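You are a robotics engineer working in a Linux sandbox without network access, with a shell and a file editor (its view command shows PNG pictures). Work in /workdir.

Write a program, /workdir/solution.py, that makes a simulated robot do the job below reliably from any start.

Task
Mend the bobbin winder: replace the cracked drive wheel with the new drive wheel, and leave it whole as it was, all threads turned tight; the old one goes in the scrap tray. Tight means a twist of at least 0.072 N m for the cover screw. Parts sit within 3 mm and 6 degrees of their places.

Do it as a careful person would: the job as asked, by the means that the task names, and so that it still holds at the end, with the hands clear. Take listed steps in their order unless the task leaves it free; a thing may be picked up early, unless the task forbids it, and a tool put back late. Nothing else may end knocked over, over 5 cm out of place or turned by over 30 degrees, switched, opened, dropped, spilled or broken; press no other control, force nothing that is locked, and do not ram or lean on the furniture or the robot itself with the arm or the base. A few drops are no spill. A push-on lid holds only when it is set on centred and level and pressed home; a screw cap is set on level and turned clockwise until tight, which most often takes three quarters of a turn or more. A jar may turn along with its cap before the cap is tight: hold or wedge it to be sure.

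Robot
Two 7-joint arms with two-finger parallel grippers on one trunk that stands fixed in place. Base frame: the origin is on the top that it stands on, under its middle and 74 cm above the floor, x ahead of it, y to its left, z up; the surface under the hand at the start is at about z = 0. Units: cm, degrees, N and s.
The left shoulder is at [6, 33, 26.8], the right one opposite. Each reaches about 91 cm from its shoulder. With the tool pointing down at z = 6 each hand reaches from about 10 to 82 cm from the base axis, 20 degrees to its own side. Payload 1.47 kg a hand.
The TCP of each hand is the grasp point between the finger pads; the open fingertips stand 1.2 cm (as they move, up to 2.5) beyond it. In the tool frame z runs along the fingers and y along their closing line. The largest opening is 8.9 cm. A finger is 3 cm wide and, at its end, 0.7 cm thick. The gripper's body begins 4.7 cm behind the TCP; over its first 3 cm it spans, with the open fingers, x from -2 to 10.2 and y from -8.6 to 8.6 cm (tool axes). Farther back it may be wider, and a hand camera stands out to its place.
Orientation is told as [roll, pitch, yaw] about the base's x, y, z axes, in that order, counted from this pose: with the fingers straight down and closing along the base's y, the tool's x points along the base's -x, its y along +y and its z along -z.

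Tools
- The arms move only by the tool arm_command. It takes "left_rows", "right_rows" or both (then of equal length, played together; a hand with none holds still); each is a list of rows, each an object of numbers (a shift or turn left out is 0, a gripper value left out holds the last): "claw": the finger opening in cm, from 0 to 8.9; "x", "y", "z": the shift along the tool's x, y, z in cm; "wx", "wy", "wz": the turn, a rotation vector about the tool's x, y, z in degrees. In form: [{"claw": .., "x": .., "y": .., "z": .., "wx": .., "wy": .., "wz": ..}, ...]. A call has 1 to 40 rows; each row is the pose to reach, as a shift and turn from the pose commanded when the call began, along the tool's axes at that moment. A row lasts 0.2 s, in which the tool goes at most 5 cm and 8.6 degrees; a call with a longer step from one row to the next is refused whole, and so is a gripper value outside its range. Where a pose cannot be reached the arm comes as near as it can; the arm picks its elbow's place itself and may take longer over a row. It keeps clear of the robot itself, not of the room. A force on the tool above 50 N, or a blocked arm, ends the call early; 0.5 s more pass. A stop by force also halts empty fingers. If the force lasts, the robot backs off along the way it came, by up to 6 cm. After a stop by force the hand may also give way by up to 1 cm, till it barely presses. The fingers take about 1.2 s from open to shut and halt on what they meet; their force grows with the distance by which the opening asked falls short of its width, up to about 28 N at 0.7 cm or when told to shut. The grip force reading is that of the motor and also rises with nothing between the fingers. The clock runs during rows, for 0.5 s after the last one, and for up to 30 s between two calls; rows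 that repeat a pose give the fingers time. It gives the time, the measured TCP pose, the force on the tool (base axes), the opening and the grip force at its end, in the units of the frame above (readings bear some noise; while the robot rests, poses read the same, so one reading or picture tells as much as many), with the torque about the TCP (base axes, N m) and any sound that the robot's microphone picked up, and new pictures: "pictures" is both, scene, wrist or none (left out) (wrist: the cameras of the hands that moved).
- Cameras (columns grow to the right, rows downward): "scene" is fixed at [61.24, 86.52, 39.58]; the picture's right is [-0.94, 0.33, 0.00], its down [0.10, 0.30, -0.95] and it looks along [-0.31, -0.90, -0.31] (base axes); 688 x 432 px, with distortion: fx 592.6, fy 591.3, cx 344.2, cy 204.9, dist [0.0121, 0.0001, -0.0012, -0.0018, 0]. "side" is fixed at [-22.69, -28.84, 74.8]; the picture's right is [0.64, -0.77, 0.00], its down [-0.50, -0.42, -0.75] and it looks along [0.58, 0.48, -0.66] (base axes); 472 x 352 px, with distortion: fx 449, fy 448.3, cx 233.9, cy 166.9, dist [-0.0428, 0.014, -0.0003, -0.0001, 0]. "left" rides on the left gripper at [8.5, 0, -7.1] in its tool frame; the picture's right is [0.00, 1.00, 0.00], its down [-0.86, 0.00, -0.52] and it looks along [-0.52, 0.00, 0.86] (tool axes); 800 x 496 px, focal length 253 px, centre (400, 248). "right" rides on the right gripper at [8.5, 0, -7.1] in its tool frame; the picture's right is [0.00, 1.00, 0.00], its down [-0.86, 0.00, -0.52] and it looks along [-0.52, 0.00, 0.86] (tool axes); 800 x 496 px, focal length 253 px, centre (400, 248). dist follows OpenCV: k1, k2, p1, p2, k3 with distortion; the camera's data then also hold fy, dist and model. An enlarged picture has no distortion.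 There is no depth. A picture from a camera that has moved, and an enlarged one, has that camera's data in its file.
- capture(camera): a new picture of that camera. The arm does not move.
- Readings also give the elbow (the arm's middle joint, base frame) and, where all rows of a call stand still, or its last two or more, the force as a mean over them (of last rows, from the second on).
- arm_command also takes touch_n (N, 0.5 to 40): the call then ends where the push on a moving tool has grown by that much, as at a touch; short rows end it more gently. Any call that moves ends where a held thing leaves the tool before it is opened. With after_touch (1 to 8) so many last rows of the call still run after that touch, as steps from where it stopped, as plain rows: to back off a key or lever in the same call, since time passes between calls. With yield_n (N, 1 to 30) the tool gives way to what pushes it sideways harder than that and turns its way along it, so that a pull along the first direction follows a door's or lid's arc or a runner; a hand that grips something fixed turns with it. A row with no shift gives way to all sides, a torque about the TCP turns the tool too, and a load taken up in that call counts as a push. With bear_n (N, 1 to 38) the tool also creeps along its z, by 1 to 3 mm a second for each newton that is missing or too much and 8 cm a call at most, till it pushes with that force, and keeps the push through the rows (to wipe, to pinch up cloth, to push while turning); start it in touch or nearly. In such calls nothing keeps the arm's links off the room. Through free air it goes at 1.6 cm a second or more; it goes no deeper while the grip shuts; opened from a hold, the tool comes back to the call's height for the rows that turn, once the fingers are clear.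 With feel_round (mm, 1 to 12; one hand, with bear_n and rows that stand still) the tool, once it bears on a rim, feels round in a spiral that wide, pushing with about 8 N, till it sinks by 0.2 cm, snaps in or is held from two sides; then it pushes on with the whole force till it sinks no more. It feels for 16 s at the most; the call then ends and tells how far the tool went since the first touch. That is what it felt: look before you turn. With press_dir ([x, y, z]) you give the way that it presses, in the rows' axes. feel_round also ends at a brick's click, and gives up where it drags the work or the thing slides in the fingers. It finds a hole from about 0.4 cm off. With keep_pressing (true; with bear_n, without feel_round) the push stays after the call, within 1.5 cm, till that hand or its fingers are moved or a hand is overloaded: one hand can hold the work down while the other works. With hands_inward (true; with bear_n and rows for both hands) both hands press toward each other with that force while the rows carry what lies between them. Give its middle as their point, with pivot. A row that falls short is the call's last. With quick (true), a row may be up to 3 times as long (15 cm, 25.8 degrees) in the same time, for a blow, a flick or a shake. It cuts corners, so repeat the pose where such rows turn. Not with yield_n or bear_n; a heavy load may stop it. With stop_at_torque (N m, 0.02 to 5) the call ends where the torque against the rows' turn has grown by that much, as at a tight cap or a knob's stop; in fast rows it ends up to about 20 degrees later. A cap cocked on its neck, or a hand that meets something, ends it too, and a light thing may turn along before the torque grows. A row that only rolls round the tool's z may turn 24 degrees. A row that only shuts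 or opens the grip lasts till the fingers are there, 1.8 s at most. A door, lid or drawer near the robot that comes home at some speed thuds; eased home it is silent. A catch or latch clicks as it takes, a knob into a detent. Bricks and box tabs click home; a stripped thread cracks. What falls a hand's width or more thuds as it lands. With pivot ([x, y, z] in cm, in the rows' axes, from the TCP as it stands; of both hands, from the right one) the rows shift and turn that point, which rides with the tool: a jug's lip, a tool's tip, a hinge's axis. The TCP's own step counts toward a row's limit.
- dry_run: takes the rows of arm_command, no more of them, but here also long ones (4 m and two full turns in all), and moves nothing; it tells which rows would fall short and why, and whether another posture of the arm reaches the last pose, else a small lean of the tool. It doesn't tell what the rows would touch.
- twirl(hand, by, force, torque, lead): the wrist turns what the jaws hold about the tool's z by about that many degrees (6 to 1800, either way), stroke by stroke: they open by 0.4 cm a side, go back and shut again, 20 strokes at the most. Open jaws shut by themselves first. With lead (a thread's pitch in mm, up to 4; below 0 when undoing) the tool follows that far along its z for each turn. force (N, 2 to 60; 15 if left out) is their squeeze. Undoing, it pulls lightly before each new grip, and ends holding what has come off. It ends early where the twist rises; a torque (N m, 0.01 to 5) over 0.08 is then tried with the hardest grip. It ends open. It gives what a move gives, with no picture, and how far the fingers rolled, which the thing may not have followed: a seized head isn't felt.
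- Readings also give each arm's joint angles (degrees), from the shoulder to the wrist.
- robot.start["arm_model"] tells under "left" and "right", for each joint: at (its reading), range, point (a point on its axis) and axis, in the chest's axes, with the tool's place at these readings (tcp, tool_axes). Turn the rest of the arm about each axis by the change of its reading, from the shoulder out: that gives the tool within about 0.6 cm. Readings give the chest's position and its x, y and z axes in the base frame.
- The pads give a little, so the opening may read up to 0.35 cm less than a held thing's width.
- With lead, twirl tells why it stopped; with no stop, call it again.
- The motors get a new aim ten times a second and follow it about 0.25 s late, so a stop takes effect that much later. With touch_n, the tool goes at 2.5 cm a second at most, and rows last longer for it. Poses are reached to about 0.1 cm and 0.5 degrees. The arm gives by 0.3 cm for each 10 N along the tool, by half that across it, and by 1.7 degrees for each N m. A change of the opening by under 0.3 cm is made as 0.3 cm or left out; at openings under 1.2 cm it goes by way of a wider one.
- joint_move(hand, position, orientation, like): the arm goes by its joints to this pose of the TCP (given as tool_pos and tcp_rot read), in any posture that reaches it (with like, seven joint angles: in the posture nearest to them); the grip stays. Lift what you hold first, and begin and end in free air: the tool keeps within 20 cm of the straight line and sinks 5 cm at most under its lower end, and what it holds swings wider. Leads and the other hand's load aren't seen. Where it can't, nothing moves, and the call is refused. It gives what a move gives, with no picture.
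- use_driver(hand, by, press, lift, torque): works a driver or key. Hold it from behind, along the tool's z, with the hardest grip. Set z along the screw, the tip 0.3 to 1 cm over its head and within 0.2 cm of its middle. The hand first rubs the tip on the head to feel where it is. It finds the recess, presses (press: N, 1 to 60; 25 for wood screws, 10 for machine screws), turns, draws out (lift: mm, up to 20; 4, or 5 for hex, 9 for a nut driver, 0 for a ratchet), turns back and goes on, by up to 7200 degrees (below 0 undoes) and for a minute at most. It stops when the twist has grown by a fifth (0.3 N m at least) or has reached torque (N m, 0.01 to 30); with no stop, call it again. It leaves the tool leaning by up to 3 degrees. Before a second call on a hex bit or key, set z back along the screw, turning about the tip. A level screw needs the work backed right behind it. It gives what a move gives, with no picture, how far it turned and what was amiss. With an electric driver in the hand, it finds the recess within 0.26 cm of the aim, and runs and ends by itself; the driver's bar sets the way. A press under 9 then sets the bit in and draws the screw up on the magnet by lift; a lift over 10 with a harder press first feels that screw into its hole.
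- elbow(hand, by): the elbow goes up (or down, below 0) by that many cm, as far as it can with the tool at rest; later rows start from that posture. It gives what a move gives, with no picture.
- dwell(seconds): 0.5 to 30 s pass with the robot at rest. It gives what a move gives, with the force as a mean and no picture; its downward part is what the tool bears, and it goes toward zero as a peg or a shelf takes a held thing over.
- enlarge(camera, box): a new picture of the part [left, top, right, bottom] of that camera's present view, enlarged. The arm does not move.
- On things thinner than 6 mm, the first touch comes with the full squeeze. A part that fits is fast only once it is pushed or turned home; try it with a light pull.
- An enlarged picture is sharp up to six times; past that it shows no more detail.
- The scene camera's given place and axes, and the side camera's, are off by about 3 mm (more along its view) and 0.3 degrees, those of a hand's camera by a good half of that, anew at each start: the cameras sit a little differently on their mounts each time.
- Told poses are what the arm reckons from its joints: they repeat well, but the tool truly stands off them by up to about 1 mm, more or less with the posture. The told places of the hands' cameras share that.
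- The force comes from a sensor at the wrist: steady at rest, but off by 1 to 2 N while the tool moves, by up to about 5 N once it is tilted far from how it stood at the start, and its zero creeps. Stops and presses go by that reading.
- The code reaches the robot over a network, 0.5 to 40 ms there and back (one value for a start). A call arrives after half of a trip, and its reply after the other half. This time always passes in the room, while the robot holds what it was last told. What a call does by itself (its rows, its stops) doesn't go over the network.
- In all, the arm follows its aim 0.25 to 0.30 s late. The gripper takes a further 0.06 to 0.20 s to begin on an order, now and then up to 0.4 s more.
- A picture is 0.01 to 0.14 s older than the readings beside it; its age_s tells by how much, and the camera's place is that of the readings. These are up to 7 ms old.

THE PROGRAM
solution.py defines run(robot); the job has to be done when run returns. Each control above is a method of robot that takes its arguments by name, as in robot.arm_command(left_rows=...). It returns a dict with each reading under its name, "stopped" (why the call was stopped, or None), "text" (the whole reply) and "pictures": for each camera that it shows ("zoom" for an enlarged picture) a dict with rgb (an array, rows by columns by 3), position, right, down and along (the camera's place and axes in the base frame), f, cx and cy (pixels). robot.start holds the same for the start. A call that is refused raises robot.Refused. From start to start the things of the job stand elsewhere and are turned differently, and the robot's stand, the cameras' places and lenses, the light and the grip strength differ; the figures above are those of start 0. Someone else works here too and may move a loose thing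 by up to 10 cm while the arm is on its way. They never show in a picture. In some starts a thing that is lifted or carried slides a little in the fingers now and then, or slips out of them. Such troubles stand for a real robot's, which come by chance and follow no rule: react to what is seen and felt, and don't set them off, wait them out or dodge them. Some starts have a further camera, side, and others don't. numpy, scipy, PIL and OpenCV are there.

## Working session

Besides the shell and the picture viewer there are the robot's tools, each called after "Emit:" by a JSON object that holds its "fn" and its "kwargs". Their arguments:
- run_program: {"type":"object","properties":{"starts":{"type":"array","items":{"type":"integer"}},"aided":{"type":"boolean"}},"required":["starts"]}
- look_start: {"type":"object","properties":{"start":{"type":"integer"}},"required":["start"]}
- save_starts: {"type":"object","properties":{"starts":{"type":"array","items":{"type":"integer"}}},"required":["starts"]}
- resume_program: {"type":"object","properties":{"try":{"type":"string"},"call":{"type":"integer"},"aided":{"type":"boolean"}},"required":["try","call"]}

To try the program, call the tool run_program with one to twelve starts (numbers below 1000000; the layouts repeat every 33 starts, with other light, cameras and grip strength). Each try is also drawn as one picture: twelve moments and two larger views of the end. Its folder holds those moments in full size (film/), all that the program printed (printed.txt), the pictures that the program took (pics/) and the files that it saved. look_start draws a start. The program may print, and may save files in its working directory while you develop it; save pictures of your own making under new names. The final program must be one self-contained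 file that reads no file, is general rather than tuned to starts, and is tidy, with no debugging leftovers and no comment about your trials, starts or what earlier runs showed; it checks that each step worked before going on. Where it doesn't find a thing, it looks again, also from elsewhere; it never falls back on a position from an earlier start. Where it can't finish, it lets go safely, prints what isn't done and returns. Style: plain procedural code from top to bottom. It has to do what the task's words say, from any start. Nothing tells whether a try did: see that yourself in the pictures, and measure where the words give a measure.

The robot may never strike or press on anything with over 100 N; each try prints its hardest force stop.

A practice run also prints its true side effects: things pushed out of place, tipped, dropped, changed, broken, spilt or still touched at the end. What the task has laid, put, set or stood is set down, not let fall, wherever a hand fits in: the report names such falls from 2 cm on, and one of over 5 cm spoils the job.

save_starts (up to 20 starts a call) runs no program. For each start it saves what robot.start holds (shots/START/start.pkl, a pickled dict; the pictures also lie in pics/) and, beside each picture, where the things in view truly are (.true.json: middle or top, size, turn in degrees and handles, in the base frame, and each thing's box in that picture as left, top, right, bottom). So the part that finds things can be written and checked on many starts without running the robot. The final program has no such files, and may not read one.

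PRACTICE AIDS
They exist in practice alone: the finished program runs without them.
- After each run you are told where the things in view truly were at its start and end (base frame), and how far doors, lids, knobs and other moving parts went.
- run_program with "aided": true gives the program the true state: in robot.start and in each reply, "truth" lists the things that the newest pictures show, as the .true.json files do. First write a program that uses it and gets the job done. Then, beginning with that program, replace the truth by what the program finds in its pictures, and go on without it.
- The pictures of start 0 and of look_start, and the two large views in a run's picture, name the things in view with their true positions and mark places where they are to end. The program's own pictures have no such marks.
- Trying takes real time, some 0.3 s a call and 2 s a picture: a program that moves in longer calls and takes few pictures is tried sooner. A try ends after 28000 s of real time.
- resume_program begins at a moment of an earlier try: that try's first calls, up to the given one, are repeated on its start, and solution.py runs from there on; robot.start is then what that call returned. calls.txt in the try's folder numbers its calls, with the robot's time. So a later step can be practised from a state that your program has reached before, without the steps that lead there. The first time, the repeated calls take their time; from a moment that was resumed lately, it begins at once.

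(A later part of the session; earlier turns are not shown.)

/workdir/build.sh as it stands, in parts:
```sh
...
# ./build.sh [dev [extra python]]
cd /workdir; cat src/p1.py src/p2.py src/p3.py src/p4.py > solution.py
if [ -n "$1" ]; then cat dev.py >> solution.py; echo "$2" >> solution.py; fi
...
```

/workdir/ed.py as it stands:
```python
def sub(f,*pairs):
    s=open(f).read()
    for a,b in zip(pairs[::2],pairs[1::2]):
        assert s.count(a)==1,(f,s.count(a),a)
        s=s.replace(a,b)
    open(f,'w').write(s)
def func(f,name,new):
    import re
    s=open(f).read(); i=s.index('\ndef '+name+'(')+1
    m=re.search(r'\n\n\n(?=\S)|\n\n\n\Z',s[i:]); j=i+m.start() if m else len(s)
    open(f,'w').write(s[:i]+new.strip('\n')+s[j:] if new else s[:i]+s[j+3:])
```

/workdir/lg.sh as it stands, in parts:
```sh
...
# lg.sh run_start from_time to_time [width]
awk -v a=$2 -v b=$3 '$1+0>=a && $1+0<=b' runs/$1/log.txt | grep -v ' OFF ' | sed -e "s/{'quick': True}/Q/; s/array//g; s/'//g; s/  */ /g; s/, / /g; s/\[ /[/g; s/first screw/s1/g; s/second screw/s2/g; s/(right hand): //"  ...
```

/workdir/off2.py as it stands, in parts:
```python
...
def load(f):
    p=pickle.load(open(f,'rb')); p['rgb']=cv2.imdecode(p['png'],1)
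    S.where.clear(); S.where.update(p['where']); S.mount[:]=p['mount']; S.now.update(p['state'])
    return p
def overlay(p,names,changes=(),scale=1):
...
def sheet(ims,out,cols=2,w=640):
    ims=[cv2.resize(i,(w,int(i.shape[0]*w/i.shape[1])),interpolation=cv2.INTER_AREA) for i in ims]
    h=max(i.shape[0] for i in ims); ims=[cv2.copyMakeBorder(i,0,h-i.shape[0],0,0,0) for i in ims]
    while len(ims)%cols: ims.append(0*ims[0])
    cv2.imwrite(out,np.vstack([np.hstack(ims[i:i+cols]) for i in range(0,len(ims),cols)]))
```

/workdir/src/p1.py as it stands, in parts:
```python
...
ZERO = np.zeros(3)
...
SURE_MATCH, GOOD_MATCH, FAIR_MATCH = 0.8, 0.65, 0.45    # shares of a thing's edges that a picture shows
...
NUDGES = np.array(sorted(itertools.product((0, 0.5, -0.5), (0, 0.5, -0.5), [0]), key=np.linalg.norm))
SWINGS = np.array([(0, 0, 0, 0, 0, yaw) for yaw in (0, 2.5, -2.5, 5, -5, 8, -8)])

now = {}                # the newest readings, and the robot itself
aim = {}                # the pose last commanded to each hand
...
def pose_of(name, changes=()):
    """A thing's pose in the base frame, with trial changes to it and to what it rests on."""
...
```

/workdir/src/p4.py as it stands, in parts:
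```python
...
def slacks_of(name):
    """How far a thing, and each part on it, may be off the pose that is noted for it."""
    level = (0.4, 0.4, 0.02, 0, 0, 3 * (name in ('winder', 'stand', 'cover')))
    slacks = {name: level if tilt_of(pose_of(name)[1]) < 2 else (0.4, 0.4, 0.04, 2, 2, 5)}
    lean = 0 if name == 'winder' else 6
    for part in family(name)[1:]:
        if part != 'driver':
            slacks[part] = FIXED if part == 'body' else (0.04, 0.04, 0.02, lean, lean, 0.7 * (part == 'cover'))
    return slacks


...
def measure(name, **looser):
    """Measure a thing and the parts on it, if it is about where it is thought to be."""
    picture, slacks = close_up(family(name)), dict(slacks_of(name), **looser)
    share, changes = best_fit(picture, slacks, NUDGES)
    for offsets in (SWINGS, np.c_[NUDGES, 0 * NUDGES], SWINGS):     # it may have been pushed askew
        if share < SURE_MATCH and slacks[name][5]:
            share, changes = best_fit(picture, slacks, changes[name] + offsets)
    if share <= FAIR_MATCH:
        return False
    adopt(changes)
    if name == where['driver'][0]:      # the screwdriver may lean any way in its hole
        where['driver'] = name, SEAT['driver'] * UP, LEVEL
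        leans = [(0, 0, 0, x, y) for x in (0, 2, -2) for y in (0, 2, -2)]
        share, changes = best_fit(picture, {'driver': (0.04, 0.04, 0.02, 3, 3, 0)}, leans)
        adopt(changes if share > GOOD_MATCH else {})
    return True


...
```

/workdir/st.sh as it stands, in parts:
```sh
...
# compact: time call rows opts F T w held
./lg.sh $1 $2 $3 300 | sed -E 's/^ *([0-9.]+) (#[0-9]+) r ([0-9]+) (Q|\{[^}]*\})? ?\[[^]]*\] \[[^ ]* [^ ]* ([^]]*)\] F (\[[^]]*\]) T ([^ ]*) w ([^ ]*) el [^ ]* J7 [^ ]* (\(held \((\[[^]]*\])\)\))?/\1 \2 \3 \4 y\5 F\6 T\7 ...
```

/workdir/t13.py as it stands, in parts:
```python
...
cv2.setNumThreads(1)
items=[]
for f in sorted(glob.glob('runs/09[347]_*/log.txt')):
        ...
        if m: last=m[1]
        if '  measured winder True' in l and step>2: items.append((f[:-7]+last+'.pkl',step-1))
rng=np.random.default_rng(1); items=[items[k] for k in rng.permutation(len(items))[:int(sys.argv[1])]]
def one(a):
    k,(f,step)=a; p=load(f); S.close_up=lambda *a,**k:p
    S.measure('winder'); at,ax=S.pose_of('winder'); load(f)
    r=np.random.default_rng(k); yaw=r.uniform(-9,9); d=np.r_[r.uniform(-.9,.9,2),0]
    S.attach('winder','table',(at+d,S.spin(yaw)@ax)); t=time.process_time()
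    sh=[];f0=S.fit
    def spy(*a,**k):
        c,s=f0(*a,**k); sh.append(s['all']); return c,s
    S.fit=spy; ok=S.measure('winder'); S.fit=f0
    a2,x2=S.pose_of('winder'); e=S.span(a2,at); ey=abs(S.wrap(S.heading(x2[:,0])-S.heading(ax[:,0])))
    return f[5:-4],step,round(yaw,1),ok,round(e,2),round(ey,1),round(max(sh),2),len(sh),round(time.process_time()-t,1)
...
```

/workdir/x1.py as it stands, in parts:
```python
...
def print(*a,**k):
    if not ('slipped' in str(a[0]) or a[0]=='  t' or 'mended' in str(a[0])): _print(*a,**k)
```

Emit:
{"fn": "run_program", "kwargs": {"starts": [220,211,208,228,230,231,232,233,235,236,237,238]}}

```text
start 220: the program ran to its end; ended at 830 s after 597 calls; force stops 0; side effects: none; picture: runs/102_start220/film.png
truly, at the start (base frame, cm): bobbin winder middle [20.1, -17.4, 5.5], turned -63.0 degrees; new drive wheel middle [5.8, -45.8, 1.1], turned 128.0 degrees; wheel cover middle [18.7, -14.7, 6.9], turned -63.0 degrees; bobbin middle [18.7, -14.7, 10.0], turned -63.0 degrees; cover screw middle [16.7, -10.8, 8.0], turned -63.0 degrees; cover screw middle [20.7, -18.7, 8.0], turned -63.0 degrees; bobbin collar middle [18.7, -14.7, 9.0], turned -63.0 degrees; scrap top [18.8, 3.2, 0.4], turned -63.0 degrees; leaflet middle [47.0, -10.6, 13.3], turned -103.0 degrees; cross screwdriver middle [27.5, -44.7, 7.8], turned -84.0 degrees; scrap tray middle [18.8, 3.2, 1.1], turned -63.0 degrees
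truly, at the end (base frame, cm): bobbin winder middle [20.1, -17.4, 5.5], turned -63.0 degrees; new drive wheel middle [18.6, -14.8, 6.9], turned -60.0 degrees; wheel cover middle [18.6, -14.7, 6.9], turned -63.0 degrees; bobbin middle [18.7, -14.7, 10.0], turned -47.0 degrees; cover screw middle [16.7, -10.8, 8.0], turned 17.0 degrees; cover screw middle [20.7, -18.7, 8.0], turned 14.0 degrees; bobbin collar middle [18.7, -14.8, 9.0], turned 31.0 degrees; cracked drive wheel middle [18.8, 2.9, 1.5], turned -76.0 degrees; scrap top [18.8, 3.2, 0.4], turned -63.0 degrees; scrap tray middle [18.8, 3.2, 1.1], turned -63.0 degrees; leaflet middle [47.0, -10.6, 13.3], turned -103.0 degrees; cross screwdriver middle [27.5, -44.5, 7.8], turned -84.0 degrees
The bobbin winder is mended.
t 829.7 cpu 95

start 211: the program ran to its end; ended at 832 s after 620 calls; force stops 0; side effects: none; picture: runs/102_start211/film.png
truly, at the start (base frame, cm): bobbin winder middle [22.1, -15.9, 5.5], turned -83.0 degrees; new drive wheel middle [-0.2, -18.2, 1.1], turned -47.0 degrees; wheel cover middle [21.7, -12.9, 6.9], turned -83.0 degrees; bobbin middle [21.7, -12.9, 10.0], turned -83.0 degrees; cover screw middle [21.2, -8.5, 8.0], turned -83.0 degrees; bobbin collar middle [21.8, -12.9, 9.0], turned -83.0 degrees; scrap top [13.0, 2.7, 0.4], turned -66.0 degrees; cross screwdriver middle [25.2, -40.6, 7.8], turned -85.0 degrees; leaflet middle [45.0, -25.6, 13.3], turned -96.0 degrees; scrap tray middle [13.0, 2.7, 1.1], turned -66.0 degrees
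truly, at the end (base frame, cm): bobbin winder middle [22.0, -16.0, 5.5], turned -83.0 degrees; new drive wheel middle [21.7, -13.0, 6.9], turned -87.0 degrees; wheel cover middle [21.7, -13.0, 6.9], turned -83.0 degrees; bobbin middle [21.7, -13.0, 10.0], turned -65.0 degrees; cover screw middle [21.1, -8.6, 8.0], turned -15.0 degrees; cover screw middle [22.2, -17.4, 8.0], turned -12.0 degrees; bobbin collar middle [21.7, -13.0, 9.0], turned 20.0 degrees; cracked drive wheel middle [12.9, 2.9, 1.5], turned -76.0 degrees; scrap top [13.0, 2.8, 0.4], turned -66.0 degrees; scrap tray middle [13.0, 2.8, 1.1], turned -66.0 degrees; leaflet middle [45.0, -25.6, 13.3], turned -96.0 degrees; cross screwdriver middle [25.2, -40.6, 7.8], turned -75.0 degrees
Trying again: the fingers did not close on the bobbin.
  t 793.7 step 19
The bobbin winder is mended.
t 832.3 cpu 87

start 208: the program ran to its end; ended at 820 s after 600 calls; force stops 0; side effects: none; picture: runs/102_start208/film.png
truly, at the start (base frame, cm): bobbin winder middle [17.1, -19.7, 5.5], turned -49.0 degrees; new drive wheel middle [42.1, -38.2, 1.1], turned -156.0 degrees; wheel cover middle [15.1, -17.5, 6.9], turned -49.0 degrees; bobbin middle [15.1, -17.5, 10.0], turned -49.0 degrees; cover screw middle [12.2, -14.2, 8.0], turned -49.0 degrees; cover screw middle [18.0, -20.8, 8.0], turned -49.0 degrees; bobbin collar middle [15.1, -17.5, 9.0], turned -49.0 degrees; scrap top [24.1, -5.8, 0.4], turned -30.0 degrees; leaflet middle [50.7, 2.9, 13.3], turned -59.0 degrees; scrap tray middle [24.1, -5.8, 1.1], turned -30.0 degrees; cross screwdriver middle [54.9, -30.6, 7.8], turned -40.0 degrees
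truly, at the end (base frame, cm): bobbin winder middle [17.1, -19.8, 5.5], turned -48.0 degrees; new drive wheel middle [15.1, -17.6, 6.9], turned -50.0 degrees; wheel cover middle [15.1, -17.6, 6.9], turned -49.0 degrees; bobbin middle [15.1, -17.6, 10.0], turned -57.0 degrees; cover screw middle [12.2, -14.3, 8.0], turned 18.0 degrees; cover screw middle [18.0, -20.9, 8.0], turned 25.0 degrees; bobbin collar middle [15.1, -17.6, 9.0], turned 81.0 degrees; cracked drive wheel middle [24.3, -6.0, 1.5], turned -96.0 degrees; scrap top [24.2, -5.7, 0.4], turned -30.0 degrees; scrap tray middle [24.2, -5.7, 1.1], turned -30.0 degrees; leaflet middle [50.7, 2.9, 13.3], turned -59.0 degrees; cross screwdriver middle [55.0, -30.8, 7.8], turned -47.0 degrees
The bobbin winder is mended.
t 820.2 cpu 75

start 228: the program ran to its end; ended at 838 s after 605 calls; force stops 0; side effects: none; picture: runs/102_start228/film.png
truly, at the start (base frame, cm): bobbin winder middle [18.7, -0.3, 5.5], turned -48.0 degrees; new drive wheel middle [2.3, -14.5, 1.1], turned -156.0 degrees; wheel cover middle [16.7, 1.9, 6.9], turned -48.0 degrees; bobbin middle [16.7, 1.9, 10.0], turned -48.0 degrees; cover screw middle [13.7, 5.2, 8.0], turned -48.0 degrees; cover screw middle [19.6, -1.4, 8.0], turned -48.0 degrees; bobbin collar middle [16.7, 1.9, 9.0], turned -48.0 degrees; scrap top [26.2, 25.3, 0.4], turned -79.0 degrees; leaflet middle [49.9, 12.7, 13.3], turned -100.0 degrees; scrap tray middle [26.2, 25.3, 1.1], turned -79.0 degrees; cross screwdriver middle [31.4, -19.7, 7.8], turned -85.0 degrees
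truly, at the end (base frame, cm): bobbin winder middle [18.8, -0.3, 5.5], turned -48.0 degrees; new drive wheel middle [16.8, 2.0, 6.9], turned -129.0 degrees; wheel cover middle [16.8, 1.9, 6.9], turned -50.0 degrees; bobbin middle [16.8, 1.9, 10.0], turned -37.0 degrees; cover screw middle [13.8, 5.2, 8.0], turned 15.0 degrees; cover screw middle [19.7, -1.3, 8.0], turned 5.0 degrees; bobbin collar middle [16.8, 2.0, 9.0], turned 64.0 degrees; cracked drive wheel middle [26.1, 25.5, 1.5], turned -75.0 degrees; scrap top [26.2, 25.3, 0.4], turned -79.0 degrees; cross screwdriver middle [31.4, -19.9, 7.8], turned -85.0 degrees; scrap tray middle [26.2, 25.3, 1.1], turned -79.0 degrees; leaflet middle [49.9, 12.7, 13.3], turned -100.0 degrees
The bobbin winder is mended.
t 837.7 cpu 119

start 230: the program ran to its end; ended at 762 s after 570 calls; force stops 0; side effects: none; picture: runs/102_start230/film.png
truly, at the start (base frame, cm): bobbin winder middle [23.7, -20.1, 5.5], turned -96.0 degrees; new drive wheel middle [44.8, -17.6, 1.1], turned -48.0 degrees; wheel cover middle [24.0, -17.1, 6.9], turned -96.0 degrees; bobbin middle [24.0, -17.1, 10.0], turned -96.0 degrees; cover screw middle [24.4, -12.8, 8.0], turned -96.0 degrees; cover screw middle [23.5, -21.5, 8.0], turned -96.0 degrees; bobbin collar middle [24.0, -17.1, 9.0], turned -96.0 degrees; scrap top [23.4, 9.6, 0.4], turned -59.0 degrees; leaflet middle [59.4, -7.5, 13.3], turned -55.0 degrees; cross screwdriver middle [52.3, -31.7, 7.8], turned -48.0 degrees; scrap tray middle [23.4, 9.6, 1.1], turned -59.0 degrees
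truly, at the end (base frame, cm): bobbin winder middle [23.7, -20.1, 5.5], turned -96.0 degrees; new drive wheel middle [24.0, -17.2, 6.9], turned -9.0 degrees; wheel cover middle [24.0, -17.2, 6.9], turned -97.0 degrees; bobbin middle [24.0, -17.2, 10.0], turned -93.0 degrees; cover screw middle [24.4, -12.8, 8.0], turned -49.0 degrees; cover screw middle [23.5, -21.5, 8.0], turned -56.0 degrees; bobbin collar middle [24.0, -17.2, 9.0], turned 63.0 degrees; cracked drive wheel middle [23.5, 9.7, 1.5], turned -77.0 degrees; scrap top [23.4, 9.7, 0.4], turned -59.0 degrees; cross screwdriver middle [52.4, -31.7, 7.8], turned -57.0 degrees; scrap tray middle [23.4, 9.7, 1.1], turned -59.0 degrees; leaflet middle [59.4, -7.5, 13.3], turned -55.0 degrees
The bobbin winder is mended.
t 761.7 cpu 62

start 231: the program ran to its end; ended at 774 s after 798 calls; force stops 0; side effects: none; picture: runs/102_start231/film.png
truly, at the start (base frame, cm): bobbin winder middle [18.6, 1.2, 5.5], turned -88.0 degrees; new drive wheel middle [41.3, 9.1, 1.1], turned -4.0 degrees; wheel cover middle [18.5, 4.2, 6.9], turned -88.0 degrees; bobbin middle [18.5, 4.2, 10.0], turned -88.0 degrees; cover screw middle [18.4, 8.6, 8.0], turned -88.0 degrees; bobbin collar middle [18.5, 4.2, 9.0], turned -88.0 degrees; scrap top [35.8, 27.7, 0.4], turned -109.0 degrees; cross screwdriver middle [34.1, -24.1, 7.8], turned -90.0 degrees; leaflet middle [56.7, 11.9, 13.3], turned -93.0 degrees; scrap tray middle [35.8, 27.7, 1.1], turned -109.0 degrees
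truly, at the end (base frame, cm): bobbin winder middle [18.6, 1.2, 5.5], turned -88.0 degrees; new drive wheel middle [41.3, 9.1, 1.1], turned -4.0 degrees; wheel cover middle [18.5, 4.2, 7.0], turned -89.0 degrees; bobbin middle [33.5, 0.2, 0.6], turned -107.0 degrees; cover screw middle [18.4, 8.6, 8.0], turned -88.0 degrees; cover screw middle [32.6, -15.6, 0.5], turned 168.0 degrees; bobbin collar middle [31.4, 9.2, 0.5], turned 97.0 degrees; scrap top [35.8, 27.7, 0.4], turned -109.0 degrees; cross screwdriver middle [34.1, -24.1, 7.8], turned -90.0 degrees
Trying again: the first screw does not go into its hole.
  t 231.1 step 4
Trying again: the first screw has not stayed where it was put.
  t 247.9 step 4
Trying again: the fingers did not close on the first screw.
  t 263.6 step 4
Trying again: the first screw is nowhere to be seen.
  t 398.2 step 4
Trying again: the first screw is nowhere to be seen.
  t 562.5 step 4
Stopped: the hand cannot get at the first screw. Not done: take the first screw out; take the second screw out; take the cover off; lay the cracked wheel in the scrap tray; fit the new wheel; put the cover on; put the second screw in; put the first screw in; run the first screw in; run the second screw in; tighten the first screw; tighten the second screw; put the screwdriver back; put the collar on; press the collar home; put the bobbin on.
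t 773.9 cpu 446

start 232: the program ran to its end; ended at 795 s after 578 calls; force stops 0; side effects: none; picture: runs/102_start232/film.png
truly, at the start (base frame, cm): bobbin winder middle [31.4, -21.0, 5.5], turned -55.0 degrees; new drive wheel middle [36.6, -41.3, 1.1], turned -155.0 degrees; wheel cover middle [29.7, -18.5, 6.9], turned -55.0 degrees; bobbin middle [29.7, -18.5, 10.0], turned -55.0 degrees; cover screw middle [27.2, -14.9, 8.0], turned -55.0 degrees; cover screw middle [32.2, -22.1, 8.0], turned -55.0 degrees; bobbin collar middle [29.7, -18.5, 9.0], turned -55.0 degrees; scrap top [11.2, -7.8, 0.4], turned -83.0 degrees; leaflet middle [57.1, -1.5, 13.3], turned -51.0 degrees; cross screwdriver middle [53.9, -33.4, 7.8], turned -47.0 degrees
truly, at the end (base frame, cm): bobbin winder middle [31.2, -21.2, 5.5], turned -54.0 degrees; new drive wheel middle [29.4, -18.7, 6.9], turned -168.0 degrees; wheel cover middle [29.6, -18.8, 6.9], turned -54.0 degrees; bobbin middle [29.4, -18.8, 10.0], turned -48.0 degrees; cover screw middle [26.8, -15.2, 8.0], turned 5.0 degrees; cover screw middle [32.0, -22.3, 8.0], turned 20.0 degrees; bobbin collar middle [29.4, -18.8, 9.0], turned -11.0 degrees; cracked drive wheel middle [11.1, -7.8, 1.5], turned 56.0 degrees; scrap top [11.2, -7.8, 0.4], turned -83.0 degrees; cross screwdriver middle [53.7, -33.2, 7.8], turned -42.0 degrees; scrap tray middle [11.2, -7.8, 1.1], turned -83.0 degrees; leaflet middle [57.1, -1.5, 13.3], turned -51.0 degrees
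The bobbin winder is mended.
t 795.0 cpu 66

start 233: the program ran to its end; ended at 794 s after 595 calls; force stops 0; side effects: none; picture: runs/102_start233/film.png
truly, at the start (base frame, cm): bobbin winder middle [14.2, -17.8, 5.5], turned -50.0 degrees; new drive wheel middle [24.4, -4.5, 1.1], turned -119.0 degrees; wheel cover middle [12.2, -15.5, 6.9], turned -50.0 degrees; bobbin middle [12.2, -15.5, 10.0], turned -50.0 degrees; cover screw middle [9.4, -12.2, 8.0], turned -50.0 degrees; cover screw middle [15.1, -18.9, 8.0], turned -50.0 degrees; bobbin collar middle [12.2, -15.5, 9.0], turned -50.0 degrees; scrap top [16.5, 3.5, 0.4], turned -30.0 degrees; leaflet middle [49.7, 3.1, 13.3], turned -35.0 degrees; cross screwdriver middle [49.2, -31.6, 7.8], turned -45.0 degrees; scrap tray middle [16.5, 3.5, 1.1], turned -30.0 degrees
truly, at the end (base frame, cm): bobbin winder middle [14.2, -17.8, 5.5], turned -50.0 degrees; new drive wheel middle [12.2, -15.5, 6.9], turned -74.0 degrees; wheel cover middle [12.2, -15.6, 6.9], turned -50.0 degrees; bobbin middle [12.2, -15.5, 10.0], turned -37.0 degrees; cover screw middle [9.4, -12.2, 8.0], turned 22.0 degrees; cover screw middle [15.1, -18.9, 8.0], turned 39.0 degrees; bobbin collar middle [12.2, -15.5, 9.0], turned 13.0 degrees; scrap top [16.5, 3.6, 0.4], turned -30.0 degrees; scrap tray middle [16.5, 3.6, 1.1], turned -30.0 degrees; leaflet middle [49.7, 3.1, 13.3], turned -35.0 degrees; cross screwdriver middle [49.0, -31.9, 7.8], turned -39.0 degrees
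The bobbin winder is mended.
t 794.2 cpu 77

start 235: the program ran to its end; ended at 832 s after 626 calls; force stops 0; side effects: none; picture: runs/102_start235/film.png
truly, at the start (base frame, cm): bobbin winder middle [26.6, -24.9, 5.5], turned 7.0 degrees; new drive wheel middle [43.4, -45.5, 1.1], turned -72.0 degrees; wheel cover middle [23.6, -25.3, 6.9], turned 7.0 degrees; bobbin middle [23.6, -25.3, 10.0], turned 7.0 degrees; cover screw middle [19.3, -25.9, 8.0], turned 7.0 degrees; cover screw middle [28.0, -24.7, 8.0], turned 7.0 degrees; bobbin collar middle [23.6, -25.3, 9.0], turned 7.0 degrees; scrap top [12.9, -6.0, 0.4], turned -13.0 degrees; leaflet middle [51.4, -1.7, 13.3], turned -37.0 degrees; cross screwdriver middle [57.4, -30.6, 7.8], turned -41.0 degrees; scrap tray middle [12.9, -6.0, 1.1], turned -13.0 degrees
truly, at the end (base frame, cm): bobbin winder middle [26.5, -25.2, 5.5], turned 9.0 degrees; new drive wheel middle [23.5, -25.7, 6.9], turned -18.0 degrees; wheel cover middle [23.5, -25.6, 6.9], turned 9.0 degrees; bobbin middle [23.5, -25.7, 10.0], turned 17.0 degrees; cover screw middle [19.2, -26.3, 8.0], turned 66.0 degrees; cover screw middle [27.9, -25.0, 8.0], turned 94.0 degrees; bobbin collar middle [23.5, -25.7, 9.0], turned 16.0 degrees; cracked drive wheel middle [12.9, -5.9, 1.5], turned 59.0 degrees; scrap top [12.9, -6.0, 0.4], turned -13.0 degrees; scrap tray middle [12.9, -6.0, 1.1], turned -13.0 degrees; leaflet middle [51.4, -1.7, 13.3], turned -37.0 degrees; cross screwdriver middle [57.3, -30.7, 7.8], turned -41.0 degrees
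Trying again: the fingers did not close on the collar.
  t 768.4 step 17
The bobbin winder is mended.
t 831.5 cpu 66

start 236: the program ran to its end; ended at 758 s after 587 calls; force stops 0; side effects: none; picture: runs/102_start236/film.png
truly, at the start (base frame, cm): bobbin winder middle [29.6, -14.6, 5.5], turned -23.0 degrees; new drive wheel middle [12.5, -40.7, 1.1], turned 105.0 degrees; wheel cover middle [26.9, -13.5, 6.9], turned -23.0 degrees; bobbin middle [26.9, -13.5, 10.0], turned -23.0 degrees; cover screw middle [22.8, -11.7, 8.0], turned -23.0 degrees; cover screw middle [30.9, -15.2, 8.0], turned -23.0 degrees; bobbin collar middle [26.9, -13.5, 9.0], turned -23.0 degrees; scrap top [18.8, 5.2, 0.4], turned -63.0 degrees; leaflet middle [51.2, -0.8, 13.3], turned -58.0 degrees; cross screwdriver middle [44.9, -35.2, 7.8], turned -52.0 degrees; scrap tray middle [18.8, 5.2, 1.1], turned -63.0 degrees
truly, at the end (base frame, cm): bobbin winder middle [29.6, -14.7, 5.5], turned -23.0 degrees; new drive wheel middle [26.9, -13.5, 6.9], turned 103.0 degrees; wheel cover middle [26.8, -13.4, 6.9], turned -23.0 degrees; bobbin middle [26.9, -13.4, 10.0], turned -34.0 degrees; cover screw middle [22.8, -11.8, 8.0], turned 65.0 degrees; cover screw middle [30.9, -15.2, 8.0], turned 67.0 degrees; bobbin collar middle [26.9, -13.5, 9.0], turned 26.0 degrees; cracked drive wheel middle [18.8, 5.2, 1.5], turned 35.0 degrees; scrap top [18.8, 5.3, 0.4], turned -63.0 degrees; leaflet middle [51.2, -0.8, 13.3], turned -58.0 degrees; cross screwdriver middle [45.0, -35.3, 7.8], turned -52.0 degrees; scrap tray middle [18.8, 5.3, 1.1], turned -63.0 degrees
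Trying again: the fingers did not close on the new wheel.
  t 366.5 step 8
The bobbin winder is mended.
t 757.8 cpu 47

start 237: the program ran to its end; ended at 791 s after 587 calls; force stops 0; side effects: none; picture: runs/102_start237/film.png
truly, at the start (base frame, cm): bobbin winder middle [31.5, -20.8, 5.5], turned -6.0 degrees; new drive wheel middle [36.5, -39.7, 1.1], turned -48.0 degrees; wheel cover middle [28.5, -20.5, 6.9], turned -6.0 degrees; bobbin middle [28.5, -20.5, 10.0], turned -6.0 degrees; cover screw middle [24.1, -20.0, 8.0], turned -6.0 degrees; cover screw middle [32.9, -21.0, 8.0], turned -6.0 degrees; bobbin collar middle [28.5, -20.5, 9.0], turned -6.0 degrees; scrap top [31.4, 3.1, 0.4], turned -20.0 degrees; cross screwdriver middle [59.7, -30.0, 7.8], turned -39.0 degrees; scrap tray middle [31.4, 3.1, 1.1], turned -20.0 degrees; leaflet middle [58.2, 4.4, 13.3], turned -38.0 degrees
truly, at the end (base frame, cm): bobbin winder middle [31.5, -20.9, 5.5], turned -6.0 degrees; new drive wheel middle [28.5, -20.5, 6.9], turned -9.0 degrees; wheel cover middle [28.4, -20.5, 6.9], turned -7.0 degrees; bobbin middle [28.5, -20.6, 10.0], turned 6.0 degrees; cover screw middle [24.1, -20.1, 8.0], turned 55.0 degrees; cover screw middle [32.8, -21.0, 8.0], turned 95.0 degrees; bobbin collar middle [28.5, -20.5, 9.0], turned 51.0 degrees; cracked drive wheel middle [31.3, 3.0, 1.5], turned 35.0 degrees; scrap top [31.4, 3.2, 0.4], turned -20.0 degrees; scrap tray middle [31.4, 3.2, 1.1], turned -20.0 degrees; cross screwdriver middle [59.5, -30.2, 7.8], turned -38.0 degrees; leaflet middle [58.2, 4.4, 13.3], turned -38.0 degrees
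Trying again: the fingers do not get down round the cover.
  t 398.8 step 9
The bobbin winder is mended.
t 791.1 cpu 73

start 238: the program ran to its end; ended at 817 s after 585 calls; force stops 0; side effects: none; picture: runs/102_start238/film.png
truly, at the start (base frame, cm): bobbin winder middle [34.6, -14.1, 5.5], turned -24.0 degrees; new drive wheel middle [26.5, -37.1, 1.1], turned -106.0 degrees; wheel cover middle [31.9, -12.9, 6.9], turned -24.0 degrees; bobbin middle [31.9, -12.9, 10.0], turned -24.0 degrees; cover screw middle [27.8, -11.1, 8.0], turned -24.0 degrees; cover screw middle [35.9, -14.7, 8.0], turned -24.0 degrees; bobbin collar middle [31.9, -12.9, 9.0], turned -24.0 degrees; scrap top [15.3, -1.0, 0.4], turned -49.0 degrees; leaflet middle [54.8, -2.1, 13.3], turned -44.0 degrees; cross screwdriver middle [52.8, -33.6, 7.8], turned -51.0 degrees; scrap tray middle [15.3, -1.0, 1.1], turned -49.0 degrees
truly, at the end (base frame, cm): bobbin winder middle [34.5, -14.1, 5.5], turned -24.0 degrees; new drive wheel middle [31.8, -12.9, 6.9], turned -86.0 degrees; wheel cover middle [31.8, -12.8, 6.9], turned -24.0 degrees; bobbin middle [31.8, -12.9, 10.0], turned -31.0 degrees; cover screw middle [27.8, -11.1, 8.0], turned 62.0 degrees; cover screw middle [35.8, -14.7, 8.0], turned 53.0 degrees; bobbin collar middle [31.8, -12.9, 9.0], turned -100.0 degrees; cracked drive wheel middle [15.2, -1.2, 1.5], turned 35.0 degrees; scrap top [15.3, -1.0, 0.4], turned -49.0 degrees; leaflet middle [54.8, -2.1, 13.3], turned -44.0 degrees; scrap tray middle [15.3, -1.0, 1.1], turned -49.0 degrees; cross screwdriver middle [52.5, -33.7, 7.8], turned -44.0 degrees
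Trying again: the fingers did not close on the collar.
  t 754.6 step 17
The bobbin winder is mended.
t 816.6 cpu 103
```

```bash
cd /workdir; awk '$1>175 && $1<266' runs/102_start231/log.txt | grep -v "  fit \|unreach\|elbow" | sed "s/array//g; s/stopped in row//; s/(right hand)://" | cut -c1-190 | head -70
```

```text
 177.1 #121     r 13 {'quick': True} [18.59, -0.21, 10.94] [0.1, 0.0, 119.8] F [-0.3, -0.9, 2.2] T -0.02 w 1.96 el 56 J7 113   
 178.7 #122     r 1 {'quick': True} [18.58, -0.16, 10.92] [0.0, 0.0, 119.9] F [-0.8, 0.3, 2.3] T 0.01 w 0.88 el 56 J7 114   
 181.4 #123     r 11 {'quick': True} [18.64, -0.21, 10.94] [0.2, 0.0, 0.1] F [-0.3, 0.4, 2.9] T 0.0 w 0.88 el 56 J7 -115   
 184.0 #124     r 8 {'quick': True} [18.6, -0.23, 12.33] [-0.1, 0.1, -119.9] F [0.1, 0.0, -0.4] T 0.0 w 1.96 el 56 J7 0   
 185.1 #125     r 1  [18.6, -0.23, 12.33] [-0.1, 0.1, -119.9] F [0.0, 0.0, -0.5] T 0.01 w 0.0 el 56 J7 0   
 187.3 #126     r 17 {'touch_n': 3} [18.63, -0.24, 11.72] [-0.1, 0.1, -119.9] F [-0.1, 0.1, 0.4] T 0.0 w 0.0 el 56 J7 0   8  TOUCH 
 188.1 #127     r 1  [18.53, -0.27, 14.71] [-0.1, 0.2, -119.8] F [0.1, 0.2, -0.2] T 0.0 w 0.0 el 56 J7 -1   
 188.1 #127   HEAD 9.29
 188.1 #127  > take first screw 
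 189.4 #130     r 1 {'quick': True} [19.22, 1.3, 17.62] [0.1, -13.1, -113.5] F [0.1, 0.1, -0.2] T 0.0 w 1.99 el 56 J7 -1   
 189.4 #131   measured winder True [18.49  4.25  0.06] -88.5 [9.25, 8.81] []
 190.7 #133     r 1 {'quick': True} [18.98, 0.72, 14.76] [0.1, -13.2, -113.5] F [-0.1, 0.2, 0.1] T 0.01 w 1.99 el 56 J7 0   
 191.5 #135     r 1  [18.83, 0.29, 12.36] [0.1, -13.1, -113.5] F [0.1, 0.2, 0.1] T 0.0 w 1.99 el 56 J7 0   
 192.6 #136     r 3 {'touch_n': 5} [18.72, 0.03, 11.26] [0.1, -13.2, -113.5] F [0.2, 0.4, 0.0] T 0.0 w 1.99 el 56 J7 1   
 194.0 #137     r 1  [18.71, 0.03, 11.26] [0.1, -13.2, -113.5] F [0.0, 0.2, -0.4] T 0.01 w 0.88 el 56 J7 1   
 196.9 #138     r 12 {'touch_n': 12} [18.68, 0.04, 15.82] [0.1, -13.2, -113.5] F [0.1, 0.4, -0.1] T 0.01 w 0.88 el 56 J7 -2 ('held', ([18.58, -0.15, 13.87]))  
 198.7 #139     r 6  [19.44, 1.65, 23.61] [0.1, -13.1, -113.5] F [0.1, 0.7, -0.4] T 0.0 w 0.88 el 56 J7 -2 ('held', ([19.34,  1.46, 21.66]))  
 198.7 #139  > insert first screw stand (-6, 0, 4.9) 13
 201.1 #142     r 5 {'quick': True} [35.58, -15.58, 13.68] [-0.1, -13.3, -137.7] F [0.1, 0.1, -0.3] T 0.0 w 0.88 el 57 J7 -10 ('held', ([ 35.41, -15.71,  11.73]))  
 201.1 #142         OFF [-0.04  0.17  0.02] [ 0.13 -0.1  -0.31]
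 201.1 #143   measured stand True [ 33.97 -22.73   0.  ] -89.7 [1.95, 8.81] []
 206.3 #145     r 1 {'quick': True} [34.45, -16.33, 9.98] [-0.1, -13.1, -138.2] F [0.2, 0.5, -0.2] T 0.01 w 0.88 el 56 J7 -9 ('held', ([ 34.28, -16.46,   8.03]))  
 206.3 #146   SCREW 17 0.89 0.92 14 [-0.03  0.   -0.04] [ 34.27 -16.47   7.28] 
 207.9 #147     r 1  [34.23, -16.58, 8.07] [0.0, -13.6, -138.3] F [0.4, 0.1, -0.2] T 0.0 w 0.88 el 56 J7 -8 ('held', ([ 34.03, -16.74,   6.17]))  
 209.8 #148     r 11 {'touch_n': 3} [34.2, -16.51, 7.58] [0.0, -13.6, -138.2] F [0.0, 0.3, 0.7] T 0.01 w 0.88 el 56 J7 -8 ('held', ([ 34.  , -16.67,   5.68]))  7  TOUCH 
 210.6 #149     r 1  [34.14, -16.49, 8.08] [0.0, -13.6, -138.2] F [0.1, -0.2, -0.4] T -0.01 w 0.88 el 56 J7 -8 ('held', ([ 33.94, -16.65,   6.18]))  
 212.4 #150     r 11 {'touch_n': 3} [34.2, -16.46, 7.57] [0.0, -13.6, -138.2] F [-0.1, 0.1, 0.5] T 0.02 w 0.88 el 56 J7 -8 ('held', ([ 34.  , -16.62,   5.67]))  7  TOUCH 
 213.2 #151     r 1  [34.16, -16.71, 8.08] [0.0, -13.6, -137.8] F [-0.1, 0.0, -0.3] T 0.01 w 0.88 el 56 J7 -9 ('held', ([ 33.96, -16.87,   6.18]))  
 215.1 #152     r 11 {'touch_n': 3} [34.08, -16.68, 7.56] [0.0, -13.6, -137.7] F [0.0, 0.4, 0.6] T 0.01 w 0.88 el 56 J7 -9 ('held', ([ 33.89, -16.84,   5.66]))  7  TOUCH 
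 215.8 #153     r 1  [34.18, -16.6, 8.11] [0.0, -13.6, -137.7] F [0.1, 0.5, -0.1] T 0.02 w 0.88 el 56 J7 -9 ('held', ([ 33.99, -16.76,   6.21]))  
 217.7 #154     r 11 {'touch_n': 3} [34.23, -16.53, 7.57] [0.0, -13.6, -137.8] F [0.0, 0.1, 0.5] T 0.0 w 0.88 el 56 J7 -9 ('held', ([ 34.03, -16.69,   5.67]))  7  TOUCH 
 218.5 #155     r 1  [34.02, -16.54, 8.08] [-0.1, -13.7, -137.9] F [-0.7, -0.3, 0.1] T 0.01 w 0.88 el 56 J7 -9 ('held', ([ 33.82, -16.7 ,   6.18]))  
 220.4 #156     r 11 {'touch_n': 3} [34.02, -16.52, 7.58] [-0.3, -13.9, -138.1] F [-0.1, 0.1, 0.0] T 0.01 w 0.88 el 56 J7 -8 ('held', ([ 33.81, -16.68,   5.69]))  7  TOUCH 
 221.1 #157     r 1  [34.23, -16.45, 8.11] [-0.3, -13.8, -138.2] F [0.1, 0.3, -0.2] T 0.01 w 0.88 el 56 J7 -9 ('held', ([ 34.02, -16.6 ,   6.21]))  
 223.1 #158     r 11 {'touch_n': 3} [34.33, -16.47, 7.55] [-0.3, -13.9, -138.2] F [0.2, 0.2, 0.2] T 0.0 w 0.88 el 56 J7 -8 ('held', ([ 34.12, -16.63,   5.66]))  7  TOUCH 
 223.8 #159     r 1  [34.3, -16.61, 8.11] [-0.3, -13.9, -138.2] F [0.0, 0.3, -0.2] T 0.0 w 0.88 el 56 J7 -9 ('held', ([ 34.09, -16.77,   6.22]))  
 225.7 #160     r 11 {'touch_n': 3} [34.25, -16.63, 7.57] [0.0, -13.6, -137.8] F [0.0, 0.4, 0.2] T 0.01 w 0.88 el 56 J7 -9 ('held', ([ 34.05, -16.79,   5.67]))  7  TOUCH 
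 226.5 #161     r 1  [34.0, -16.43, 8.05] [0.0, -13.6, -137.7] F [0.1, -0.1, -0.2] T 0.0 w 0.88 el 56 J7 -9 ('held', ([ 33.81, -16.59,   6.15]))  
 228.3 #162     r 11 {'touch_n': 3} [34.09, -16.39, 7.55] [0.0, -13.6, -137.8] F [0.4, 0.2, 0.2] T 0.0 w 0.88 el 56 J7 -8 ('held', ([ 33.89, -16.55,   5.65]))  6  TOUCH 
 229.1 #163     r 1  [34.09, -16.65, 8.1] [0.0, -13.6, -137.8] F [0.0, 0.3, -0.3] T 0.01 w 0.88 el 56 J7 -9 ('held', ([ 33.89, -16.81,   6.2 ]))  
 231.1 #164     r 11 {'touch_n': 3} [34.09, -16.66, 7.56] [0.0, -13.6, -137.8] F [0.0, 0.0, 0.2] T 0.0 w 0.88 el 56 J7 -9 ('held', ([ 33.89, -16.82,   5.66]))  7  TOUCH 
 231.1 #165   SCREW 18 0.98 0.98 14 [-0.01  0.03 -0.04] [ 33.92 -16.84   4.91] 
 231.1 #165 MISHAP <run_path>.Mishap: the first screw does not go into its hole
 231.1 #167    truth []
 233.9 #168     r 2 {'touch_n': 10} [34.08, -16.69, 12.57] [0.0, -13.5, -137.8] F [-0.3, 0.0, -0.1] T 0.01 w 0.88 el 56 J7 -11 ('held', ([ 33.91, -16.87,  10.72]))  
 234.8 #169  > insert first screw stand (-6, 0, 4.9) 14
 235.6 #173     r 1 {'quick': True} [35.2, -15.18, 13.55] [-0.2, -13.7, -129.6] F [0.4, 0.3, -0.2] T -0.01 w 0.88 el 56 J7 -16 ('held', ([ 35.05, -15.38,  11.7 ]))  
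 235.6 #174   measured stand True [ 33.96 -22.17   0.01] -89.7 [1.86, 8.81] []
 240.1 #176     r 1 {'quick': True} [34.42, -15.59, 9.97] [-0.1, -13.7, -129.6] F [-0.3, 0.2, 0.0] T 0.01 w 0.88 el 56 J7 -15 ('held', ([ 34.27, -15.79,   8.12]))  
 240.1 #177   SCREW 20 0.91 0.92 14 [-0.01 -0.04  0.06] [ 34.23 -15.79   7.27] 
 241.7 #178     r 1  [34.1, -15.97, 8.14] [-0.2, -13.7, -129.7] F [0.0, 0.2, 0.1] T 0.01 w 0.88 el 56 J7 -14 ('held', ([ 33.9 , -16.16,   6.24]))  
 244.4 #179     r 11 {'touch_n': 3} [34.1, -16.04, 6.79] [-0.2, -13.7, -129.6] F [0.1, 0.3, 0.1] T 0.01 w 0.88 el 56 J7 -13 ('held', ([ 33.9 , -16.24,   4.89]))  
 245.4 #180     r 2 {'touch_n': 4} [34.15, -16.0, 6.58] [-0.2, -13.7, -129.7] F [-0.1, 0.5, 1.7] T -0.01 w 0.88 el 56 J7 -13 ('held', ([ 33.95, -16.19,   4.68]))  
 245.4 #181   SCREW 21 0.97 0.97 14 [ 0.04  0.02 -0.04] [ 33.99 -16.17   3.91] 
 247.0 #182     r 1  [34.17, -15.96, 6.54] [-0.1, -13.6, -129.6] F [-0.2, 1.5, 2.7] T 0.01 w 1.99 el 56 J7 -13   
 247.9 #183     r 2  [34.9, -15.04, 11.64] [-0.1, -13.6, -129.7] F [0.0, 0.1, -0.4] T -0.01 w 1.99 el 56 J7 -15   
 247.9 #184 MISHAP <run_path>.Mishap: the first screw has not stayed where it was put
 247.9 #186    truth []
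 249.9 #187     r 1  [34.94, -15.04, 11.63] [-0.1, -13.7, -129.7] F [0.1, 0.1, -0.4] T -0.01 w 5.0 el 56 J7 -15   
 252.4 #188     r 2 {'touch_n': 10} [34.96, -15.04, 16.63] [-0.1, -13.7, -129.7] F [-0.1, 0.1, -0.2] T 0.0 w 5.0 el 56 J7 -16   
 253.2 #189  > take first screw 
 254.7 #194     r 1 {'quick': True} [35.14, -14.99, 13.15] [0.0, -13.4, -134.9] F [0.3, 0.4, 0.0] T 0.0 w 1.99 el 56 J7 -11   
 254.7 #195   measured stand True [ 33.97 -22.26   0.01] -89.6 [4.9, 8.81] []
 260.5 #197     r 1 {'quick': True} [34.7, -15.49, 10.42] [-0.1, -13.1, -134.9] F [0.8, 1.3, 0.3] T 0.0 w 1.99 el 56 J7 -11   
 261.3 #199     r 1  [34.25, -15.91, 8.03] [-0.1, -13.1, -134.9] F [-0.1, 0.4, -0.1] T 0.01 w 1.99 el 56 J7 -10   
 262.4 #200     r 3 {'touch_n': 5} [34.05, -16.11, 6.9] [-0.1, -13.1, -134.9] F [-0.1, 0.4, -0.1] T 0.01 w 1.99 el 56 J7 -10   
 263.6 #201     r 1  [34.05, -16.11, 6.89] [-0.1, -13.1, -134.9] F [0.0, 0.4, -0.4] T 0.01 w 0.0 el 56 J7 -10   
 263.6 #201 MISHAP <run_path>.Mishap: the fingers did not close on the first screw
 263.6 #203    truth []
 265.0 #204     r 1  [34.05, -16.11, 6.89] [-0.1, -13.1, -134.9] F [-0.3, 0.4, -0.3] T 0.01 w 3.01 el 56 J7 -10   
```

```bash
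cd /workdir && grep "search stand" runs/102_start231/log.txt | head -4; grep "fit 016_stand" runs/102_start231/log.txt | sed "s/array//g" | cut -c30-170 | awk 'NR<=10 || NR%5==0'; python3 - <<'EOF'
from off2 import *
ims=[]
for n in ('016_stand','019_stand'):
    p=load(f'runs/102_start231/{n}.pkl'); ims.append(overlay(p,['stand','driver']))
p=load('runs/102_start231/002_wide.pkl'); ims.append(p['rgb'][...,::-1])
sheet(ims,'/tmp/s.png',3,560)
EOF
```

```text
   3.9 #5   search stand 001_wide 0.68 [ 34.48 -22.95   0.  ] -88
   9.7 #9   search stand 002_wide 0.47 [ 34.1 -24.1   0. ] -88
  15.3 #13   search stand 003_wide 0.68 [ 34.1  -23.72   0.  ] -88
0. 0. 0.] {'stand': 0.39, 'all': 0.39, 'count': 77.0} ('stand', ([-0.12,  0.12,  0.  , -0.  , -0.  ,  2.2 ]))
0.  0.5 0. ] {'stand': 0.37, 'all': 0.37, 'count': 73.0} ('stand', ([-0.02,  0.38,  0.  ,  0.  , -0.  ,  2.28]))
 0.  -0.5  0. ] {'stand': 0.4, 'all': 0.4, 'count': 77.0} ('stand', ([-0.32, -0.53,  0.  ,  0.  , -0.  ,  0.43]))
0.5 0.  0. ] {'stand': 0.39, 'all': 0.39, 'count': 78.0} ('stand', ([ 0.18,  0.23, -0.  , -0.  ,  0.  , -1.89]))
-0.5  0.   0. ] {'stand': 0.52, 'all': 0.52, 'count': 100.0} ('stand', ([-0.5 ,  0.23,  0.  , -0.  ,  0.  , -1.71]))
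0.5 0.5 0. ] {'stand': 0.29, 'all': 0.29, 'count': 58.0} ('stand', ([ 0.15,  0.46, -0.  , -0.  ,  0.  , -0.92]))
 0.5 -0.5  0. ] {'stand': 0.32, 'all': 0.32, 'count': 63.0} ('stand', ([ 0.18, -0.35, -0.  , -0.  , -0.  , -1.84]))
-0.5  0.5  0. ] {'stand': 0.48, 'all': 0.48, 'count': 93.0} ('stand', ([-0.51,  0.46,  0.  , -0.  ,  0.  , -1.72]))
-0.5 -0.5  0. ] {'stand': 0.49, 'all': 0.49, 'count': 94.0} ('stand', ([-0.5 , -0.54,  0.01,  0.  ,  0.  , -1.74]))
-0.5   0.23  0.   -0.    0.   -1.71] {'stand': 0.49, 'all': 0.49, 'count': 96.0} ('stand', ([-0.5 ,  0.23,  0.  , -0.  ,  0.  , -1.72]))
-0.5   0.23  0.   -0.    0.    6.29] {'stand': 0.51, 'all': 0.51, 'count': 99.0} ('stand', ([-0.5 ,  0.23,  0.  , -0.  ,  0.  , -1.71]))
-0.    0.23  0.   -0.    0.   -1.73] {'stand': 0.38, 'all': 0.38, 'count': 75.0} ('stand', ([-0.07,  0.15, -0.  , -0.  ,  0.  ,  0.78]))
-1.   -0.27  0.   -0.    0.   -1.73] {'stand': 0.49, 'all': 0.49, 'count': 95.0} ('stand', ([-0.5 , -0.05,  0.  ,  0.  ,  0.  , -1.8 ]))
-0.5   0.23  0.   -0.    0.   -6.71] {'stand': 0.51, 'all': 0.51, 'count': 99.0} ('stand', ([-0.5 ,  0.23,  0.  , -0.  ,  0.  , -1.71]))
 0.  0.  0.  0. -2.] {'driver': 0.28, 'all': 0.28, 'count': 25.0} ('driver', ([-0.  , -0.  ,  0.  ,  0.45,  0.28,  0.  ]))
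 0.  0.  0. -2.  2.] {'driver': 0.25, 'all': 0.25, 'count': 32.0} ('driver', ([-0.  , -0.01,  0.  , -2.61,  1.64,  0.  ]))
```

View /tmp/s.png

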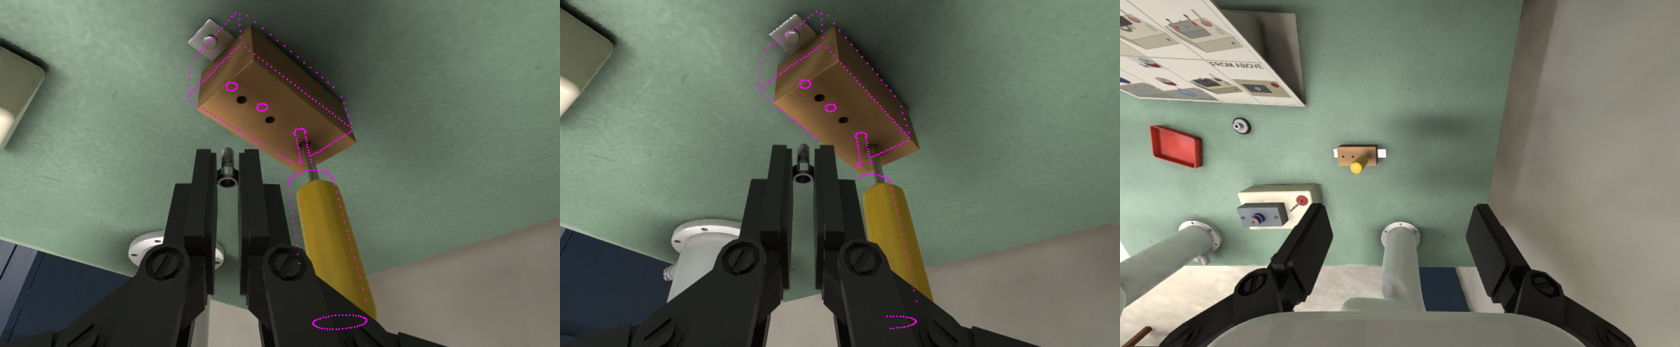

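```bash
cd /workdir && python3 - <<'EOF'
from ed import *
sub('src/p1.py', """SWINGS = np.array([(0, 0, 0, 0, 0, yaw) for yaw in (0, 2.5, -2.5, 5, -5, 8, -8)])
""", """SWINGS = np.array([(0, 0, 0, 0, 0, yaw) for yaw in (0, 2.5, -2.5, 5, -5, 8, -8)])
SLIDES = np.vstack([ZERO, *[far * NUDGES[1:5] for far in (1, 2, 3, 4)]])
""")
sub('src/p4.py', """    for offsets in (SWINGS, np.c_[NUDGES, 0 * NUDGES], SWINGS):     # it may have been pushed askew
        if share < SURE_MATCH and slacks[name][5]:
""", """    for offsets in (SWINGS, np.c_[SLIDES @ pose_of(name)[1].T, 0 * SLIDES], SWINGS):
        if share < SURE_MATCH and slacks[name][5]:      # a box matches in part where it is turned or slid along
""")
s=open('t13.py').read().replace("'winder'","NAME").replace("'  measured winder True'","f'  measured {NAME} True'").replace("items=[]","items=[];NAME=sys.argv[2];D=float(sys.argv[3])",1).replace("r.uniform(-.9,.9,2)","r.uniform(-D,D,2)")
open('t13.py','w').write(s)
EOF
time python3 t13.py 50 stand 1.6; python3 - <<'EOF'
import re,glob,collections
C=collections.Counter()
for f in sorted(glob.glob('/workdir/runs/09[347]_*/log.txt')+glob.glob('/workdir/runs/102_*/log.txt')):
    n=9
    for l in open(f):
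        if '> insert' in l: n=0; sup=l.split()[6]
        elif 'SCREW' in l:
            n+=1
            if n==2: C[sup,'TOUCH' in last or 'feel' in last]+=1
        elif "'held'" in l: last=l
print(C)
EOF
```

```text
50 right 45 wrong 4 refused 1 cpu [2.3  4.92 6.4 ]
094_start193/015_stand 4 6.6 True 1.04 8.0 0.48 49 3.7
094_start188/041_stand 10 -6.1 True 0.55 6.8 0.57 49 6.4
093_start160/021_stand 5 -0.2 True 1.34 0.0 0.52 49 4.9
094_start172/022_stand 5 6.3 True 0.53 5.3 0.64 49 5.1
Counter({('stand', True): 94, ('cover', True): 94, ('collar', True): 1, ('stand', False): 1})
real	1m11.513s
user	2m20.015s
sys	0m0.110s
```

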